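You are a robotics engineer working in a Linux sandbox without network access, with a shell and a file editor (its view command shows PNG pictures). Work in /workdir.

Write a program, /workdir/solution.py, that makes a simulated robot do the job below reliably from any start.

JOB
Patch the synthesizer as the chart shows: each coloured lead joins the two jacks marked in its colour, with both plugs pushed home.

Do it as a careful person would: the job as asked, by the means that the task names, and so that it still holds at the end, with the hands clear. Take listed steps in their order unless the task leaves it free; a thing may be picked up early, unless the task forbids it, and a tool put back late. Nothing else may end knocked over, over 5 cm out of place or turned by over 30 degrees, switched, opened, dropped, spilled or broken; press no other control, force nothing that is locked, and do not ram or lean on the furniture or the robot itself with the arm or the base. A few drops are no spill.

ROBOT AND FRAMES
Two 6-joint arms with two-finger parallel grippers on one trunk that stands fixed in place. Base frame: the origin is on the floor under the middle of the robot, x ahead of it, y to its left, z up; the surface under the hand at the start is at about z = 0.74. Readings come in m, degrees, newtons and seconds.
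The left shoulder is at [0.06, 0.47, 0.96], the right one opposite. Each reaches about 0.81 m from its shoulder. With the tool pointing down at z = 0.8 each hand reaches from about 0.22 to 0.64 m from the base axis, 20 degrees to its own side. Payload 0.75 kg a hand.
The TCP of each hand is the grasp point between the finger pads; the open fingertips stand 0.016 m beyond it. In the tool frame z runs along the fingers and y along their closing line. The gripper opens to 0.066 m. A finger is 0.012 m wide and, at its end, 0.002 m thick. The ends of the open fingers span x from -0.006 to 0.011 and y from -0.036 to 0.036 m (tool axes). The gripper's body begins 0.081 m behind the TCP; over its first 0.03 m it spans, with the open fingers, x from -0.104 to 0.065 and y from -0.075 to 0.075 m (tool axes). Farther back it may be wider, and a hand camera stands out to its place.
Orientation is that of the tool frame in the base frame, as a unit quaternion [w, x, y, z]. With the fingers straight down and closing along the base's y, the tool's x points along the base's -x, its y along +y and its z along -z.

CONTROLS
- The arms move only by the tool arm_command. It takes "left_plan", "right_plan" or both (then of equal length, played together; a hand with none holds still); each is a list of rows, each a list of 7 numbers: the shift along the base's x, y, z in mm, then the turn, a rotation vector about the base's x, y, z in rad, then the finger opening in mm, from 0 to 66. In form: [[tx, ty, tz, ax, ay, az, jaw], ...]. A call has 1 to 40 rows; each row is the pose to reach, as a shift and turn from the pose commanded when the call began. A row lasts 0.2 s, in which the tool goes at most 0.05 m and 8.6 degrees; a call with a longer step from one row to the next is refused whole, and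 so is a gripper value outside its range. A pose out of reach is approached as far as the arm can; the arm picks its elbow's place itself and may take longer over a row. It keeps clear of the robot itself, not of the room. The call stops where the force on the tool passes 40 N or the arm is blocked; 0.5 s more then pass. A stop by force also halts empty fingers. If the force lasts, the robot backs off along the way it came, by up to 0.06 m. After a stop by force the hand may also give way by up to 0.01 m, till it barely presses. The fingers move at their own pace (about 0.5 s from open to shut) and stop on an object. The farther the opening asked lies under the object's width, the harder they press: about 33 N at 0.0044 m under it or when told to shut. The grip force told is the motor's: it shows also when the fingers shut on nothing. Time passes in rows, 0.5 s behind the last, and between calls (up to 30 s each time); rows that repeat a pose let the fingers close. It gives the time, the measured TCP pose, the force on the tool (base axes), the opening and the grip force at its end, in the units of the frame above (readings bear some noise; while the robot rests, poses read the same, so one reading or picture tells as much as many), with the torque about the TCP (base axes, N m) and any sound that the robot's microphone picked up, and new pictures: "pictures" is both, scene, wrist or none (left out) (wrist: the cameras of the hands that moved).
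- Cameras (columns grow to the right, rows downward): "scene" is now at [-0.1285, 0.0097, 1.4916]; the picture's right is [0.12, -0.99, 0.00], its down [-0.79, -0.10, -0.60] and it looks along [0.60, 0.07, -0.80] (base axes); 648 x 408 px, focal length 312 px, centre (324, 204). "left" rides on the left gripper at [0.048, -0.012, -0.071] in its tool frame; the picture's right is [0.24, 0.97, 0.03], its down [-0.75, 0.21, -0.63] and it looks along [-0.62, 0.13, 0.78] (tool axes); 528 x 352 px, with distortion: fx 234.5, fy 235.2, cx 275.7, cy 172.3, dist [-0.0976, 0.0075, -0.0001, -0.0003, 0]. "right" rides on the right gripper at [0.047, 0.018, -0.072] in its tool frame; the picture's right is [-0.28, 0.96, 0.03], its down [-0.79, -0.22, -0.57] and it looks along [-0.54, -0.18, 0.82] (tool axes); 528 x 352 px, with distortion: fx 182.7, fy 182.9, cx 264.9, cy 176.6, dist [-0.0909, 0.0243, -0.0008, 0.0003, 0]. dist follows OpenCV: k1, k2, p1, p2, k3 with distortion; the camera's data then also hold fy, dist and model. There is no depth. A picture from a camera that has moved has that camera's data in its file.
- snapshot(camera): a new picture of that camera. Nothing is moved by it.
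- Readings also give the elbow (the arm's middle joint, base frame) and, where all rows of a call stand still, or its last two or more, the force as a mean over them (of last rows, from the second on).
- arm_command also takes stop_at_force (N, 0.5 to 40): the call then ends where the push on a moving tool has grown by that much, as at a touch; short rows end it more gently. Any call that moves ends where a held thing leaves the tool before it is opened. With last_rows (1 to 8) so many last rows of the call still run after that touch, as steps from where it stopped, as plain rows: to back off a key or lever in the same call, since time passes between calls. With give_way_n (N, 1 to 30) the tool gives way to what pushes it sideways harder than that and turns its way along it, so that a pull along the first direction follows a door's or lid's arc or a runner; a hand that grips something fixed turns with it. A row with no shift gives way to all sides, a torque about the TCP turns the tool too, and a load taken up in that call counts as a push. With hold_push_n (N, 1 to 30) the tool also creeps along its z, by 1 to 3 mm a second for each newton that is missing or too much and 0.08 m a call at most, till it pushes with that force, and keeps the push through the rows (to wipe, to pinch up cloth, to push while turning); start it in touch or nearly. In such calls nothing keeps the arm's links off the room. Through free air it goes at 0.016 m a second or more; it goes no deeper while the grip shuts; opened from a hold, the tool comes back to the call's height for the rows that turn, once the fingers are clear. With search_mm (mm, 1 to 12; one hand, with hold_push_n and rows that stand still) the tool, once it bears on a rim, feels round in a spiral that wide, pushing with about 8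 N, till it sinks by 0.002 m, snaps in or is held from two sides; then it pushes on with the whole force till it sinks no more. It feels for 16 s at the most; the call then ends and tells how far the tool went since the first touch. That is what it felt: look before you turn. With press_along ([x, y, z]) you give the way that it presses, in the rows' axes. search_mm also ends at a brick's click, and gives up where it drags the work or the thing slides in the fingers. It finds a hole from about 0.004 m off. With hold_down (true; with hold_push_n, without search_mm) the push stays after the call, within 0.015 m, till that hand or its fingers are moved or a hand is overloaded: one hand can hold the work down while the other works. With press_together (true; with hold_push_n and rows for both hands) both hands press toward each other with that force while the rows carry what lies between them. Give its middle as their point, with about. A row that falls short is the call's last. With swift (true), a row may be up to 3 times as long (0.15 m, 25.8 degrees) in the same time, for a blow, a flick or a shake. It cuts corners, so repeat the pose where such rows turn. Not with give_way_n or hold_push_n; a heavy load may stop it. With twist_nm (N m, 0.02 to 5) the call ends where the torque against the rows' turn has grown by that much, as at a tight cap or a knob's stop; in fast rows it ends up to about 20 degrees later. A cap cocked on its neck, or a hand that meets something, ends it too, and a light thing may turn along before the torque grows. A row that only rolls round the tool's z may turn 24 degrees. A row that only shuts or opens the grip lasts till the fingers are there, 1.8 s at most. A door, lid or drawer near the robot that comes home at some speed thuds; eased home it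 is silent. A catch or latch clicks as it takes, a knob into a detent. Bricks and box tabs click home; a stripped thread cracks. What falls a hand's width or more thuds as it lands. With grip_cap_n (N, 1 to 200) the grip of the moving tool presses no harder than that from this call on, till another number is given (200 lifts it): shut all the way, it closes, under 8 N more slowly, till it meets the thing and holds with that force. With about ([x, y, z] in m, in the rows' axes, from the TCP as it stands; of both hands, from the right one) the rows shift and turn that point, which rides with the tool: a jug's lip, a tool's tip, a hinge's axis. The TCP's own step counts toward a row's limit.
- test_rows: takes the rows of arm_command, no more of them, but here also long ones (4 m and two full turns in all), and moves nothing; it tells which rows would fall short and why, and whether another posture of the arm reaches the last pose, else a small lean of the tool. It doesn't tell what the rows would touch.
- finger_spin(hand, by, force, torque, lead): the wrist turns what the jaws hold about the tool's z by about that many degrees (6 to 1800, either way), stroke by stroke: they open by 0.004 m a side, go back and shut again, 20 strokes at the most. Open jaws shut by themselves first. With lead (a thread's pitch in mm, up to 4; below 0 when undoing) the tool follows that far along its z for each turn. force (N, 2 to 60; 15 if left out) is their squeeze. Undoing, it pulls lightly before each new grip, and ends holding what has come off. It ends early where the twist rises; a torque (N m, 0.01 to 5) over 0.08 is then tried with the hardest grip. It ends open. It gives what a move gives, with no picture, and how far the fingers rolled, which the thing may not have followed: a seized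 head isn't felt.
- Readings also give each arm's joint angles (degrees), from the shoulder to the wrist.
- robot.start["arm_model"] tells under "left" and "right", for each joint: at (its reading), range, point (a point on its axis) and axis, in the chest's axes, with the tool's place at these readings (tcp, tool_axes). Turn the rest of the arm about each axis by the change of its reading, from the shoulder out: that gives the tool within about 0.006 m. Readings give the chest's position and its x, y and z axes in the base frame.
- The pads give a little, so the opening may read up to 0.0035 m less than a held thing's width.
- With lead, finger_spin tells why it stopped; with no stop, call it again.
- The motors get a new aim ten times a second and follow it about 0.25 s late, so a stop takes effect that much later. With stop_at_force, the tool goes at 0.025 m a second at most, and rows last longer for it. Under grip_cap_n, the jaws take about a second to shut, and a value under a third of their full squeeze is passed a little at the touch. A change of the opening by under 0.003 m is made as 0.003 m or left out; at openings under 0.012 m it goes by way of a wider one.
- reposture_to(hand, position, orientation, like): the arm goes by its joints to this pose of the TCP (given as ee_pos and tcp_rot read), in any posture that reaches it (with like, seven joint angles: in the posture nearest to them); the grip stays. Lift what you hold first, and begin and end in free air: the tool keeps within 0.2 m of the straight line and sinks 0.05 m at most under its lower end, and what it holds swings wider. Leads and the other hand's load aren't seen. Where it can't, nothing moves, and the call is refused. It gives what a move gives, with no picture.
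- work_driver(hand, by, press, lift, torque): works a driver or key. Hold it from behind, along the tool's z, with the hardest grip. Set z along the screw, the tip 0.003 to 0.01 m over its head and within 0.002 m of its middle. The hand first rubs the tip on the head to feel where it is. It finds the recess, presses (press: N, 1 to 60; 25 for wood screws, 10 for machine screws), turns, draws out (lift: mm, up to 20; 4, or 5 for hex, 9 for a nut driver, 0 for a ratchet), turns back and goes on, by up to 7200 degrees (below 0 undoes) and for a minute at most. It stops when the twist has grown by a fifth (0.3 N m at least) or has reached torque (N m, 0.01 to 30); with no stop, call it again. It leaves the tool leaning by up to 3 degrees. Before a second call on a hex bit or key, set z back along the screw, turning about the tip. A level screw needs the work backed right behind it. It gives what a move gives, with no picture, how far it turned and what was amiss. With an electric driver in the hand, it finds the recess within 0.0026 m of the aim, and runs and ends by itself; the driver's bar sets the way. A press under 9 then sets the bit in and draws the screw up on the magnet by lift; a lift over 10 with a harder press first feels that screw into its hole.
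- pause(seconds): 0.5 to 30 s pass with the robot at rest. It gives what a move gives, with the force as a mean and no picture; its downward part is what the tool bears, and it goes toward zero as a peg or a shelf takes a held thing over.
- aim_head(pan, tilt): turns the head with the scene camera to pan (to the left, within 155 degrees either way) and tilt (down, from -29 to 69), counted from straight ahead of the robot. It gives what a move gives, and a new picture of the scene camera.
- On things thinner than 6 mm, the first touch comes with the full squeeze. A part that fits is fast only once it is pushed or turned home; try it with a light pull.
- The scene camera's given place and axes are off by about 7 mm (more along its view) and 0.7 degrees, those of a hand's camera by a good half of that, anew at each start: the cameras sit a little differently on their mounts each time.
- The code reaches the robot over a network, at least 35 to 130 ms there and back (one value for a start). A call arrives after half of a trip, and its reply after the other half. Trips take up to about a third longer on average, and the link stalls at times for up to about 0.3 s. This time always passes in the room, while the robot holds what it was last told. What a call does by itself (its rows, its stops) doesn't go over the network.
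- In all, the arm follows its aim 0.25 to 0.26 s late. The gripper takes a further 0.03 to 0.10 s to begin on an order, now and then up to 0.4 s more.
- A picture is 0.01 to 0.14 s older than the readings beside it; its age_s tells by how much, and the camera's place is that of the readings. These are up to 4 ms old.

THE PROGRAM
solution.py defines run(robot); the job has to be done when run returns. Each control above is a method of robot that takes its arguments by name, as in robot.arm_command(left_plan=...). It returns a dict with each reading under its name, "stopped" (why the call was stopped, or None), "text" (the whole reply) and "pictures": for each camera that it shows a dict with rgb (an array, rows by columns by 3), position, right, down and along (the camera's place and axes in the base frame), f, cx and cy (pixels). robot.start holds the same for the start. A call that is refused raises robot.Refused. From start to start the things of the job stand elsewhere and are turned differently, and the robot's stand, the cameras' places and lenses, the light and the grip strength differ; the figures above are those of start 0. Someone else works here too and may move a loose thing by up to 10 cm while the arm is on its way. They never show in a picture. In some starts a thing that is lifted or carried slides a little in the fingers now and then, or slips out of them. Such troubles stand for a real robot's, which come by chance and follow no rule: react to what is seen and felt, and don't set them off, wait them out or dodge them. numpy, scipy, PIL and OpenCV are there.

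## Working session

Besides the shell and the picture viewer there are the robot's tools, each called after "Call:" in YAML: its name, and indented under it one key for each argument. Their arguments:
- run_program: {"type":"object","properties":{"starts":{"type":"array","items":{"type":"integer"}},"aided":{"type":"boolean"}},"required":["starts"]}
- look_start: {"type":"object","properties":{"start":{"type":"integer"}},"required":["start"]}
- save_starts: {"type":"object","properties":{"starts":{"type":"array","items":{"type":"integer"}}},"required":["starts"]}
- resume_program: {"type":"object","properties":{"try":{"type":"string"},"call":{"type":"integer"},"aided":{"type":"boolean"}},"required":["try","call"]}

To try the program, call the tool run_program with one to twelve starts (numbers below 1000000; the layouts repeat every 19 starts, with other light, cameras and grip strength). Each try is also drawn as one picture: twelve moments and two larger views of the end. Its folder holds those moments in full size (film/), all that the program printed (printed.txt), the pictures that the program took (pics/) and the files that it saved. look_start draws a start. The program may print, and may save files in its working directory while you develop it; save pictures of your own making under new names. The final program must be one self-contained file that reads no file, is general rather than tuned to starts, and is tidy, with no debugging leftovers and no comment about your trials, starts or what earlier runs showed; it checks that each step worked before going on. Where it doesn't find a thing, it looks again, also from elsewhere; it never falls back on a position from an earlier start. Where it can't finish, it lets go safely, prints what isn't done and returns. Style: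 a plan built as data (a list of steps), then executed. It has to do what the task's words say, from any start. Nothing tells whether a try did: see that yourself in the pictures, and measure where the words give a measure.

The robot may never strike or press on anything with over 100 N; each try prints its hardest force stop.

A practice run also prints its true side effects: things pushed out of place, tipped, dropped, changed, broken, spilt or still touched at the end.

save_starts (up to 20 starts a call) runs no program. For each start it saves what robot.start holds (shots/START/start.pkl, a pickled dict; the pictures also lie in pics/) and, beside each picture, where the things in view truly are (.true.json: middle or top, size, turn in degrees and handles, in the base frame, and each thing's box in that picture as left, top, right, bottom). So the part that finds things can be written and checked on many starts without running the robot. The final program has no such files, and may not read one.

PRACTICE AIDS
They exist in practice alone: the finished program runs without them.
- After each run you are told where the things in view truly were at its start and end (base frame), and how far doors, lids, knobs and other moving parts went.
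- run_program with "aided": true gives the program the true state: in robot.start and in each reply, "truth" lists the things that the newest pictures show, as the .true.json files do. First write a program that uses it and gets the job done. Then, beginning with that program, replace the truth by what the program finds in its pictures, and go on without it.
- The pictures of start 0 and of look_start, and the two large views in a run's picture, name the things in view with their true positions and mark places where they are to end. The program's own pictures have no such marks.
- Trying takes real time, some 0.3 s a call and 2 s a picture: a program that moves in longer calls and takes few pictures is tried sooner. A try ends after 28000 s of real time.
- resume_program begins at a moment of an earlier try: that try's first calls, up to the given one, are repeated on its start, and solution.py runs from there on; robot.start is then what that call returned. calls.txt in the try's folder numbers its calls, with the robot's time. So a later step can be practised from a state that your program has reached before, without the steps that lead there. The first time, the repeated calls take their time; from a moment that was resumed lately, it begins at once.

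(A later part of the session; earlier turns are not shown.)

View /workdir/v/a.png

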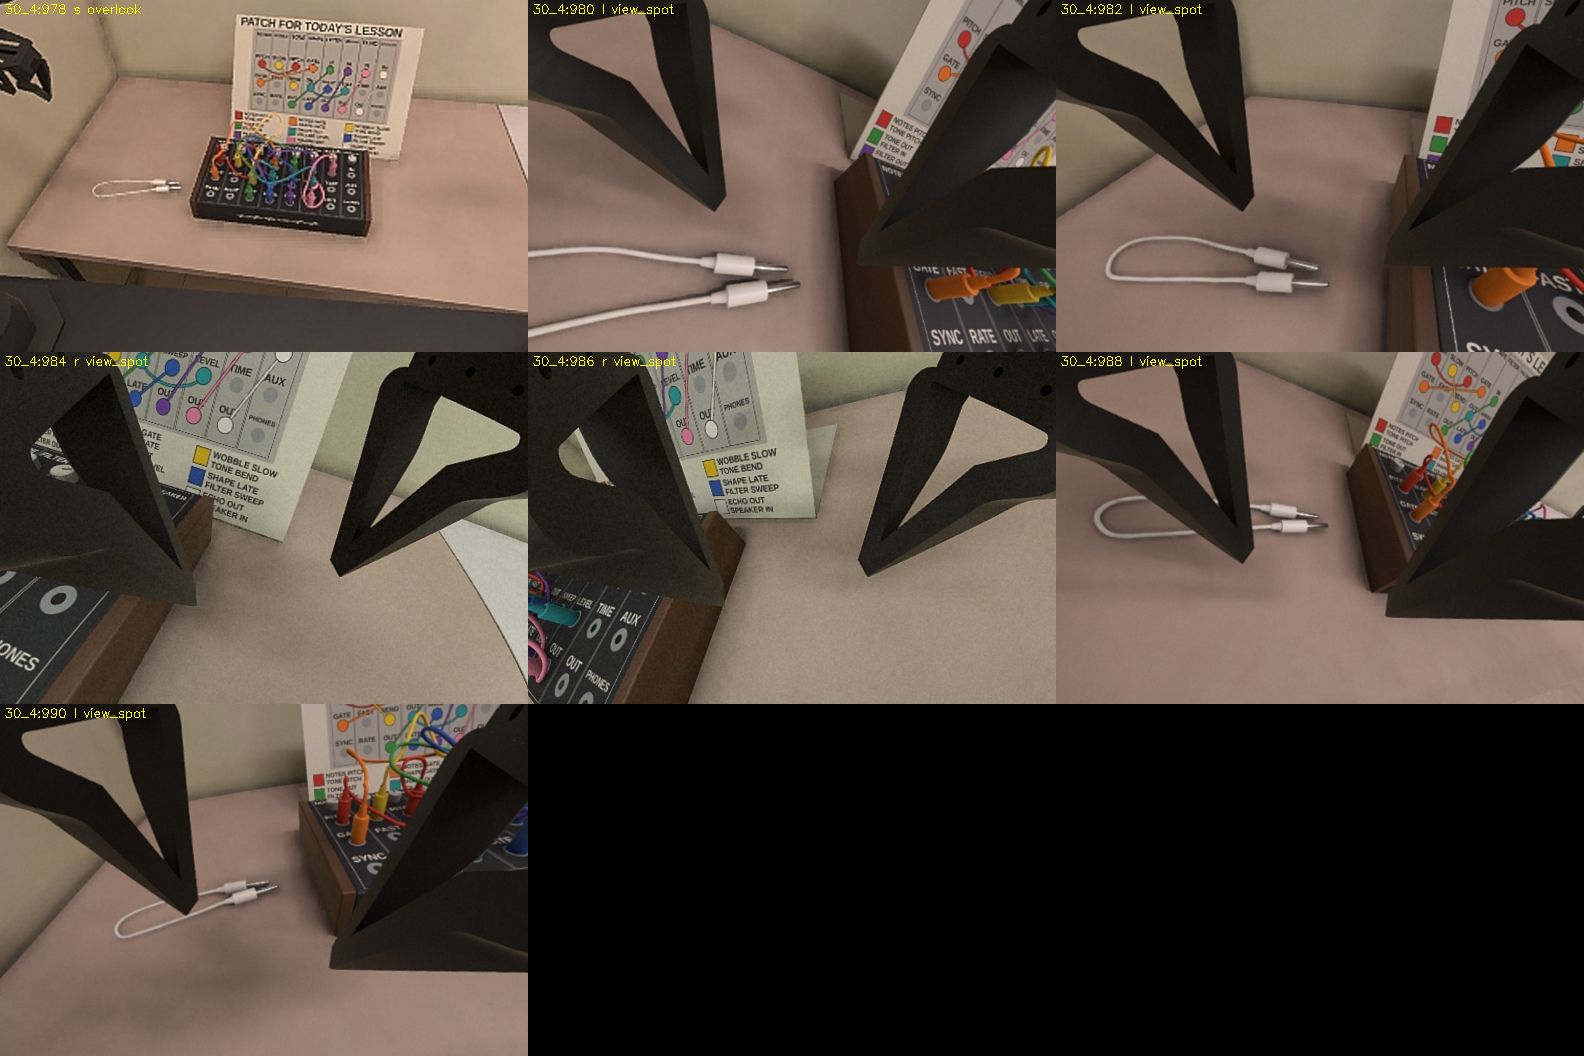

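```bash
cd /workdir && wc -l src/*.py && cat src/kin.py src/cam.py src/panel.py src/colour.py
```

```text
  176 src/arm.py
  113 src/calib.py
   61 src/cam.py
   72 src/chart.py
   56 src/colour.py
  190 src/hand.py
  195 src/kin.py
  144 src/panel.py
  213 src/pick.py
   83 src/plan.py
  178 src/plug.py
  186 src/room.py
  163 src/seat.py
 1830 total
"""Patch the synthesizer as its chart shows, with one hand that plugs in and one that hands it the plugs."""
from collections import namedtuple

import cv2
import numpy as np
from scipy.optimize import linear_sum_assignment
from scipy.spatial.transform import Rotation

# ---------------------------------------------------------------------------------------------- geometry

UP = np.array([0.0, 0.0, 1.0])
LEVEL = np.array([1.0, 1.0, 0.0])
X, Y, Z = 0, 1, 2


class Trouble(Exception):
    """A step did not work."""


def length(v):
    return np.linalg.norm(v, axis=-1)


def unit(v):
    return np.asarray(v, float) / (length(v)[..., None] + 1e-12)


def dot(a, b):
    return np.sum(a * b, axis=-1)


def vector(x, y, z):
    return np.stack(np.broadcast_arrays(x, y, z), -1).astype(float)


def heading(angle):
    return vector(np.cos(angle), np.sin(angle), 0)


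def bearing(v):
    return np.arctan2(v[..., 1], v[..., 0])


def wrap(angle):
    return (angle + np.pi) % (2 * np.pi) - np.pi


def turn(spin):
    return Rotation.from_rotvec(spin).as_matrix()


def rotvec(matrix):
    return Rotation.from_matrix(matrix).as_rotvec()


def about(axis, angle):
    out, i, j = np.zeros(np.shape(angle) + (3, 3)), (axis + 1) % 3, (axis + 2) % 3
    out[..., axis, axis] = 1
    out[..., i, i] = out[..., j, j] = np.cos(angle)
    out[..., j, i], out[..., i, j] = np.sin(angle), -np.sin(angle)
    return out


def pose(rotation=np.eye(3), position=np.zeros(3)):
    out = np.zeros(np.broadcast_shapes(np.shape(rotation)[:-2], np.shape(position)[:-1]) + (4, 4))
    out[..., :3, :3], out[..., :3, 3], out[..., 3, 3] = rotation, position, 1
    return out


def inverse(t):
    return np.linalg.inv(t)


def apply(t, points):
    turned = np.asarray(points, float) @ np.swapaxes(t[..., :3, :3], -1, -2)
    return turned + (t[..., :3, 3] if np.ndim(points) == 1 else t[..., None, :3, 3])


def shifted(t, shift):
    return pose(t[..., :3, :3], t[..., :3, 3] + shift)


def nudged(t, change):
    """A pose turned about its own origin by change[:3] and shifted by change[3:6], in the base's axes."""
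    return pose(turn(change[..., :3]) @ t[:3, :3], t[:3, 3] + change[..., 3:6])


def frame(z, x):
    z = unit(z)
    x = unit(x - np.dot(x, z) * z)
    return np.column_stack([x, np.cross(z, x), z])


def leaning(azimuth, tilt):
    """Tool axes with the fingers `tilt` off straight down toward `azimuth`, camera underneath."""
    return about(Z, azimuth) @ about(Y, np.pi - tilt)


def sheet(xs, ys, z=0.0):
    return vector(xs[:, None], ys[None, :], z)


def box_gap(points, low, high):
    """Distance from points to a box; negative inside it."""
    out = np.maximum(np.subtract(low, points), np.subtract(points, high))
    return length(np.maximum(out, 0)) + np.minimum(out.max(axis=-1), 0)


def excess(value, limit, scale):
    """A cost that is nothing up to `limit` and 1 at `scale` beyond it."""
    return (np.maximum(value - limit, 0) / scale) ** 2


def minimise(cost, centres, spread, count=600, rounds=8):
    """The values near one of the centres that cost least, and their cost; `cost` takes many rows at once."""
    dice = np.random.default_rng(0)
    centres, spread = np.atleast_2d(centres), np.asarray(spread, float)
    trials = np.vstack([centres, centres[np.arange(count) % len(centres)] + dice.normal(size=(count, len(spread))) * spread])
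    for shrink in np.geomspace(0.6, 0.05, rounds):
        best = trials[np.argsort(cost(trials))[:10]]
        steps = dice.normal(size=(150, len(spread))) * (dice.random((150, len(spread))) < 0.6)
        trials = np.vstack([best, np.repeat(best, 15, axis=0) + steps * spread * shrink])
    costs = cost(trials)
    return trials[np.argmin(costs)], float(costs.min())


class Kinematics:
    """One arm as waist, shoulder, elbow and a z-y-z wrist; angles in radians, one set or many."""
    USED = [0, 1, 3, 4, 5, 6]

    def __init__(self, model, chest):
        point = apply(chest, np.array(model["point"])[self.USED])
        flip = np.sign(model["axis"][0][2])
        self.sign = np.array([flip, 1, 1, flip, 1, flip])
        self.range = np.sort(np.radians(model["range"])[self.USED] * self.sign[:, None])
        q = self.read(model["at"])
        self.shoulder = point[1]
        self.upper = (about(Z, q[0]) @ about(Y, q[1])).T @ (point[2] - point[1]) * [1, 0, 1]
        self.fore = length(point[4] - point[2])
        self.hand = length(apply(chest, model["tcp"]) - point[4])

    def read(self, degrees):
        return np.radians(degrees)[self.USED] * self.sign

    def chain(self, q):
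        r = about(Z, q[..., 0]) @ about(Y, q[..., 1])
        elbow = self.shoulder + r @ self.upper
        r = r @ about(Y, q[..., 2])
        wrist = elbow + r[..., 2] * self.fore
        r = r @ about(Z, q[..., 3]) @ about(Y, q[..., 4]) @ about(Z, q[..., 5])
        return elbow, wrist, pose(r, wrist + r[..., 2] * self.hand)

    def forward(self, q):
        return self.chain(q)[2]

    def solve(self, tool):
        """Joint angles, elbow up, for tool poses; beyond the arm's reach the elbow's angle leaves its range."""
        d = tool[..., :3, 3] - tool[..., :3, 2] * self.hand - self.shoulder
        a, b = length(self.upper), self.fore
        c = np.clip(length(d), abs(a - b) + 1e-3, a + b - 1e-6)
        crook = np.arctan2(self.upper[0], self.upper[2])
        lift = np.arctan2(length(d[..., :2]), d[..., 2]) - np.arccos((a * a + c * c - b * b) / (2 * a * c)) - crook
        elbow = np.pi - np.arccos((a * a + b * b - c * c) / (2 * a * b)) + crook - 3 * (length(d) - c)
        r = about(Y, -lift - elbow) @ about(Z, -bearing(d)) @ tool[..., :3, :3]
        return np.stack([bearing(d), lift, elbow, bearing(r[..., 2]), np.arccos(np.clip(r[..., 2, 2], -1, 1)),
                         np.arctan2(r[..., 2, 1], -r[..., 2, 0])], -1)

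    def leeway(self, q):
        """How far each joint is from its ends, a stretched elbow and a straight wrist; negative if too near."""
        low = np.maximum(self.range[:, 0] + 0.15, [-9, -9, 0.5, -9, 0.22, -9])
        return np.minimum(q - low, self.range[:, 1] - 0.15 - q)

    def strain(self, q):
        leeway = self.leeway(q)
        return np.sum(excess(-leeway, -0.3, 0.25) + excess(-leeway, -0.08, 0.015), axis=-1)

    def axes(self, q):
        elbow, wrist, tool = self.chain(q)
        waist = about(Z, q[0])
        forearm = waist @ about(Y, q[1] + q[2]) @ about(Z, q[3])
        return (np.array([UP, waist[:, 1], waist[:, 1], forearm[:, 2], forearm[:, 1], tool[:3, 2]]),
                np.array([self.shoulder, self.shoulder, elbow, wrist, wrist, wrist]))

    def torques(self, q, point, force):
        axes, pivots = self.axes(q)
        return dot(axes, np.cross(point - pivots, force))

    def weight(self, q):
        """Rough torques (N m) of the arm's own weight."""
        elbow, wrist, tool = self.chain(q)
        out = np.zeros(6)
        for newtons, point, joints in ((7.8, 0.3 * self.shoulder + 0.7 * elbow, 2), (7.2, 0.37 * elbow + 0.63 * wrist, 3),
                                       (6.5, apply(tool, [-0.01, 0, -0.1]), 6)):
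            out[:joints] += self.torques(q, point, -UP * newtons)[:joints]
        return out


class View:
    """A picture with its lens and its camera's pose."""

    def __init__(self, picture, place=None):
        self.picture, self.rgb = picture, picture["rgb"]
        self.f = np.array([picture["f"], picture.get("fy", picture["f"])], float)
        self.centre = np.array([picture["cx"], picture["cy"]], float) - 0.5
        self.dist = np.array(picture.get("dist", np.zeros(5)), float)
        self.told = pose(frame(picture["along"], np.array(picture["right"])), picture["position"])
        self.place = self.told if place is None else place

    def at(self, place):
        return View(self.picture, place)

    @property
    def eye(self):
        return self.place[:3, 3]

    def bend(self, x, y):
        k1, k2, p1, p2, k3 = self.dist
        r2 = np.minimum(x * x + y * y, 3.0)
        gain = 1 + r2 * (k1 + r2 * (k2 + r2 * k3))
        return gain, 2 * p1 * x * y + p2 * (r2 + 2 * x * x), p1 * (r2 + 2 * y * y) + 2 * p2 * x * y

    def depth(self, points):
        return (np.asarray(points) - self.eye) @ self.place[:3, 2]

    def project(self, points):
        p = (np.asarray(points, float) - self.eye) @ self.place[:3, :3]
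        z = np.maximum(p[..., 2], 1e-4)
        x, y = np.clip(p[..., 0] / z, -20, 20), np.clip(p[..., 1] / z, -20, 20)
        gain, dx, dy = self.bend(x, y)
        return np.stack([x * gain + dx, y * gain + dy], -1) * self.f + self.centre

    def rays(self, pixels):
        n = (np.asarray(pixels, float) - self.centre) / self.f
        x, y = n[..., 0], n[..., 1]
        for _ in range(12):
            gain, dx, dy = self.bend(x, y)
            x, y = (n[..., 0] - dx) / gain, (n[..., 1] - dy) / gain
        return unit(np.stack([x, y, np.ones_like(x)], -1)) @ self.place[:3, :3].T

    def on_plane(self, pixels, point, normal=UP):
        rays = self.rays(pixels)
        return self.eye + rays * (np.dot(point - self.eye, normal) / (rays @ normal))[..., None]

    def inside(self, pixels, margin=2):
        h, w = self.rgb.shape[:2]
        return np.all((pixels > margin) & (pixels < np.array([w, h]) - 1 - margin), axis=-1)


def sample(image, pixels, outside=0):
    """Bilinear values of an image at an array of (column, row) places."""
    flat = np.asarray(pixels, np.float32).reshape(-1, 2)
    padded = np.concatenate([flat, np.zeros((-len(flat) % 256, 2), np.float32)]).reshape(-1, 256, 2)
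    if not len(flat):
        return np.zeros(pixels.shape[:-1] + image.shape[2:], image.dtype)
    values = cv2.remap(image, padded, None, cv2.INTER_LINEAR, borderValue=(outside,) * 4)
    return values.reshape((-1,) + image.shape[2:])[:len(flat)].reshape(pixels.shape[:-1] + image.shape[2:])


# The synthesizer's own frame: origin amid the jacks on the panel's face, x toward the knobs, y to the left.
# Its measures are nominal; the size factor of this one is found with its place.
COLUMNS, ROWS = 8, 3
JACKS = np.array([[(1 - row) * 0.044, (3.5 - column) * 0.040, 0.0]
                  for row in range(ROWS) for column in range(COLUMNS)])
KNOBS = JACKS[:COLUMNS] + [0.042, 0.0, 0.0]
RING_INNER, RING_OUTER = 0.0036, 0.0082
CASE_FRONT, CASE_BACK, CASE_SIDE, CASE_HEIGHT = -0.070, 0.123, 0.178, 0.058
ROUGH_TABLE = 0.745


def grey(rgb):
    return cv2.cvtColor(rgb, cv2.COLOR_RGB2GRAY).astype(np.float32)


def ring_shade(radius, soft):
    return (np.clip((radius - RING_INNER) / soft + 0.5, 0, 1) * np.clip((RING_OUTER - radius) / soft + 0.5, 0, 1))


def panel_shade(points):
    """How bright the synthesizer and the table round it look from above, at points of its frame."""
    x, y = points[..., 0], points[..., 1]
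    out = np.where((x > CASE_FRONT - 0.035) & (x < CASE_BACK) & (np.abs(y) < CASE_SIDE), 0.0, 0.7)
    for jack in JACKS:
        out += 0.9 * ring_shade(np.hypot(x - jack[0], y - jack[1]), 0.002)
        out += 0.5 * ((np.abs(x - jack[0] - 0.016) < 0.004) & (np.abs(y - jack[1]) < 0.013))
    for knob in KNOBS:
        out += np.hypot((x - knob[0] - 0.01) / 1.5, y - knob[1]) < 0.009
    return out.astype(np.float32)


def find_panel(view, height=ROUGH_TABLE + CASE_HEIGHT, sizes=(0.92, 0.97, 1.02, 1.07, 1.12)):
    """Rough pose and size factor of the panel in a picture from the head, and how well it matched."""
    step = 0.003
    xs, ys = np.arange(0.15, 0.95, step), np.arange(-0.5, 0.6, step)
    top = sample(grey(view.rgb), view.project(sheet(xs, ys, height)))

    def detail(image):
        return cv2.GaussianBlur(image, (0, 0), 1.0) - 0.7 * cv2.GaussianBlur(image, (0, 0), 5.0)

    top = detail(top)
    fine = np.arange(-0.32, 0.32, 0.0015)
    drawing = cv2.GaussianBlur(panel_shade(sheet(fine, fine)), (0, 0), 1.0)
    patch = sheet(np.arange(-40, 46) * step, np.arange(-68, 69) * step)

    def match(yaw, size):
        local = (patch @ about(Z, yaw) / size - fine[0]) / 0.0015
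        score = cv2.matchTemplate(top, detail(sample(drawing, local[..., 1::-1])), cv2.TM_CCOEFF_NORMED)
        i, j = np.unravel_index(np.argmax(score), score.shape)
        return score[i, j], yaw, size, xs[i + 40], ys[j + 68]

    best = max(match(yaw, size) for yaw in np.radians(np.arange(-39, 40, 3)) for size in sizes)
    best = max(match(best[1] + a, best[2] + b) for a in (-0.018, 0, 0.018) for b in (-0.017, 0, 0.017))
    return pose(about(Z, best[1]), [best[3], best[4], height]), best[2], best[0]


def vertex(a, b, c):
    """Where between three evenly spaced values their peak lies, from -1 to 1."""
    return np.clip(0.5 * (a - c) / np.minimum(a - 2 * b + c, -1e-6), -1, 1)


def ring_candidates(view, panel, size, reach, least):
    """Pixels of the things that look like jack rings, were the panel where it is thought to be."""
    step = 0.001
    xs = np.arange(-0.056 - reach, 0.056 + reach, step)
    ys = np.arange(-0.152 - reach, 0.152 + reach, step)
    points = apply(panel, sheet(xs, ys) * size)
    top = sample(view.rgb.min(axis=2).astype(np.float32), view.project(points), 30)
    near = np.arange(-11, 12) * step
    ring = ring_shade(np.linalg.norm(sheet(near, near), axis=-1), 0.002).astype(np.float32)
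    ring -= ring.mean()
    ring /= np.linalg.norm(ring)
    spread = cv2.blur(top * top, ring.shape) - cv2.blur(top, ring.shape) ** 2
    score = cv2.filter2D(top, -1, ring) / np.sqrt((np.maximum(spread, 0) + 20) * ring.size)
    peaks = (score >= cv2.dilate(score, np.ones((9, 9)))) & (score > least)
    i, j = np.nonzero(peaks[1:-1, 1:-1])
    i, j = i + 1, j + 1
    di, dj = vertex(score[i - 1, j], score[i, j], score[i + 1, j]), vertex(score[i, j - 1], score[i, j], score[i, j + 1])
    found = apply(panel, np.column_stack([xs[i] + di * step, ys[j] + dj * step, 0 * di]) * size)
    return view.project(found), score[i, j]


def fit_camera(view, points, pixels, doubt, noise=0.5):
    """The camera pose that shows the points at the pixels, held to the view's own pose by `doubt` (rad, m)."""
    weight = np.repeat(1.0 / np.asarray(doubt), 3)
    seen = view.rays(pixels) @ view.place[:3, :3]
    change, gain = np.zeros(6), view.f[0] / noise
    for _ in range(5):
        place = nudged(view.place, change)
        rays, arms = seen @ place[:3, :3].T, points - place[:3, 3]
        length = np.linalg.norm(arms, axis=1)
        arms = arms / length[:, None]
        by_turn = np.cross(np.eye(3)[None], rays[:, None]).transpose(0, 2, 1)
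        by_shift = (np.eye(3) - arms[:, :, None] * arms[:, None, :]) / length[:, None, None]
        slope = np.concatenate([by_turn, by_shift], axis=2).reshape(-1, 6) * gain
        firmness = slope.T @ slope + np.diag(weight ** 2)
        change = change - np.linalg.solve(firmness, slope.T @ (rays - arms).ravel() * gain + weight ** 2 * change)
    return view.at(nudged(view.place, change)), float(np.sum((change * weight) ** 2)), np.linalg.inv(firmness)


def pair_rings(view, jacks, pixels, limit):
    """Which jack each ring is: (jack numbers, ring numbers) of those less than `limit` apart on the panel."""
    gaps = np.linalg.norm(jacks[:, None] - view.on_plane(pixels, jacks[0])[None], axis=2)
    which = np.nonzero(gaps.min(axis=1) < limit)[0]
    return which, gaps.argmin(axis=1)[which]


def sight_panel(view, panel, size, doubt):
    """Set a view right by the jack rings it shows: (view, jack numbers, their pixels), or None."""
    jacks = apply(panel, JACKS * size)
    distance = np.linalg.norm(jacks - view.eye, axis=1)
    reach = min(0.07, 3 * np.hypot(doubt[1], doubt[0] * distance.mean()))
    pixels, scores = ring_candidates(view, panel, size, reach, 0.55)
    if not len(pixels):
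        return None
    spots = view.on_plane(pixels, jacks[0])
    best = None
    for seed in np.argsort(-scores + np.linalg.norm(spots - view.eye, axis=1))[:5]:
        for jack in np.nonzero(np.linalg.norm(jacks - spots[seed], axis=1) < reach)[0]:
            which, rings = np.array([jack]), np.array([seed])
            for radius, limit in ((0.07, 0.012), (0.13, 0.008), (0.5, 0.005), (0.5, 0.0025)):
                trial, strain, _ = fit_camera(view, jacks[which], pixels[rings], doubt, 1.0)
                which, rings = pair_rings(trial, jacks, pixels, limit)
                near = np.linalg.norm(jacks[which] - jacks[jack], axis=1) < radius
                which, rings = which[near], rings[near]
            merit = 8 * np.sum(scores[rings] - 0.4) - 0.5 * strain
            if len(which) and (best is None or merit > best[0]):
                best = merit, trial
    if best is None:
        return None
    trial = best[1]
    pixels, _ = ring_candidates(trial, panel, size, 0.005, 0.68)
    if not len(pixels):
        return None
    which, rings = pair_rings(trial, jacks, pixels, 0.004)
    while len(which):
        trial = fit_camera(view, jacks[which], pixels[rings], doubt)[0]
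        misses = np.linalg.norm(trial.project(jacks[which]) - pixels[rings], axis=1)
        if misses.max() < 1.0:
            return trial, which, pixels[rings]
        which, rings = np.delete(which, misses.argmax()), np.delete(rings, misses.argmax())
    return None


# Lead colours as places in the chroma plane (toward red, toward yellow-green) of a white-balanced picture.
PALETTE = {"red": (0.66, 0.04), "orange": (0.60, 0.26), "yellow": (0.45, 0.50), "green": (-0.22, 0.42),
           "teal": (-0.53, -0.01), "blue": (-0.40, -0.38), "purple": (0.0, -0.41), "pink": (0.31, -0.12),
           "white": (0.0, 0.0)}
KNOWN = 4    # by so much a lead's colour is favoured once it is known which plug is in view


def chroma(rgb):
    rgb = np.asarray(rgb, np.float32)
    plane = np.array([[1.0, 0.0], [-0.5, 0.866], [-0.5, -0.866]], np.float32)
    return rgb @ plane / np.hypot(rgb.max(axis=-1, keepdims=True), 25)


class Tint:
    """How one camera renders white, the table and the leads."""

    def __init__(self):
        self.whites, self.tables, self.hues = [], [], np.ones(60)
        self.gain, self.table, self.leads = np.ones(3, np.float32), np.array([0.22, 0.2]), np.array(list(PALETTE.values()))

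    def learn(self, view, panel, size):
        def colours(points):
            points = apply(panel, points.reshape(-1, 3) * size)
            pixels = view.project(points)
            values = sample(view.rgb, pixels[view.inside(pixels) & (view.depth(points) > 0)]).astype(np.float32)
            return values[np.argsort(values.sum(axis=1))]

        face = colours(sheet(np.arange(-0.055, 0.068, 0.0015), np.arange(-0.15, 0.15, 0.0015)))
        self.whites.append(unit(face[int(0.85 * len(face)):int(0.98 * len(face))].mean(axis=0)))
        white = np.median(self.whites, axis=0)
        self.gain = (white.mean() / white).astype(np.float32)
        beside = np.r_[-0.34:-0.2:0.01, 0.2:0.34:0.01]
        table = colours(sheet(np.arange(-0.14, 0.1, 0.01), beside, -CASE_HEIGHT))
        table = table[(table.max(axis=1) > 90) & (table.max(axis=1) < 250)]
        if len(table) > 60:
            self.tables.append(np.median(table, axis=0))
            self.table = np.median(chroma(np.array(self.tables) * self.gain), axis=0)
        self.learn_reds(chroma(cv2.blur(view.rgb, (2, 2)) * self.gain))

    def learn_reds(self, shades):
        """Red and orange lie only 20 degrees of hue apart, so find where this camera shows the two."""
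        self.hues += np.histogram(np.degrees(bearing(shades[length(shades) > 0.45])), 60, (-15.5, 44.5))[0]
        counts = cv2.GaussianBlur(self.hues, (0, 0), 2).ravel()
        shift = np.radians(np.argmax(counts[10:31] * counts[30:51] * np.hanning(31)[5:-5]) - 10)
        self.leads[:2] = [PALETTE["red"], PALETTE["orange"]] @ about(Z, -shift)[:2, :2]

    def likeness(self, rgb, colour, favour=1):
        """From 0 to 1: how much each pixel looks like this lead (None: any lead) and not like another or the table."""
        rgb = rgb * self.gain
        shades = np.vstack([self.leads, self.table, self.table * 1.2], dtype=np.float32)
        votes = np.exp((chroma(rgb) @ shades.T - 0.5 * np.sum(shades ** 2, axis=1)) / 0.011)
        mine = votes[..., list(PALETTE).index(colour)] if colour else votes[..., :len(PALETTE)].sum(axis=-1)
        share = favour * mine / (votes.sum(axis=-1) + (favour - 1) * mine)
        return share * np.clip(rgb.max(axis=-1) / (50 if favour == 1 else 40) - 1, 0, 1) if colour == "white" else share
```

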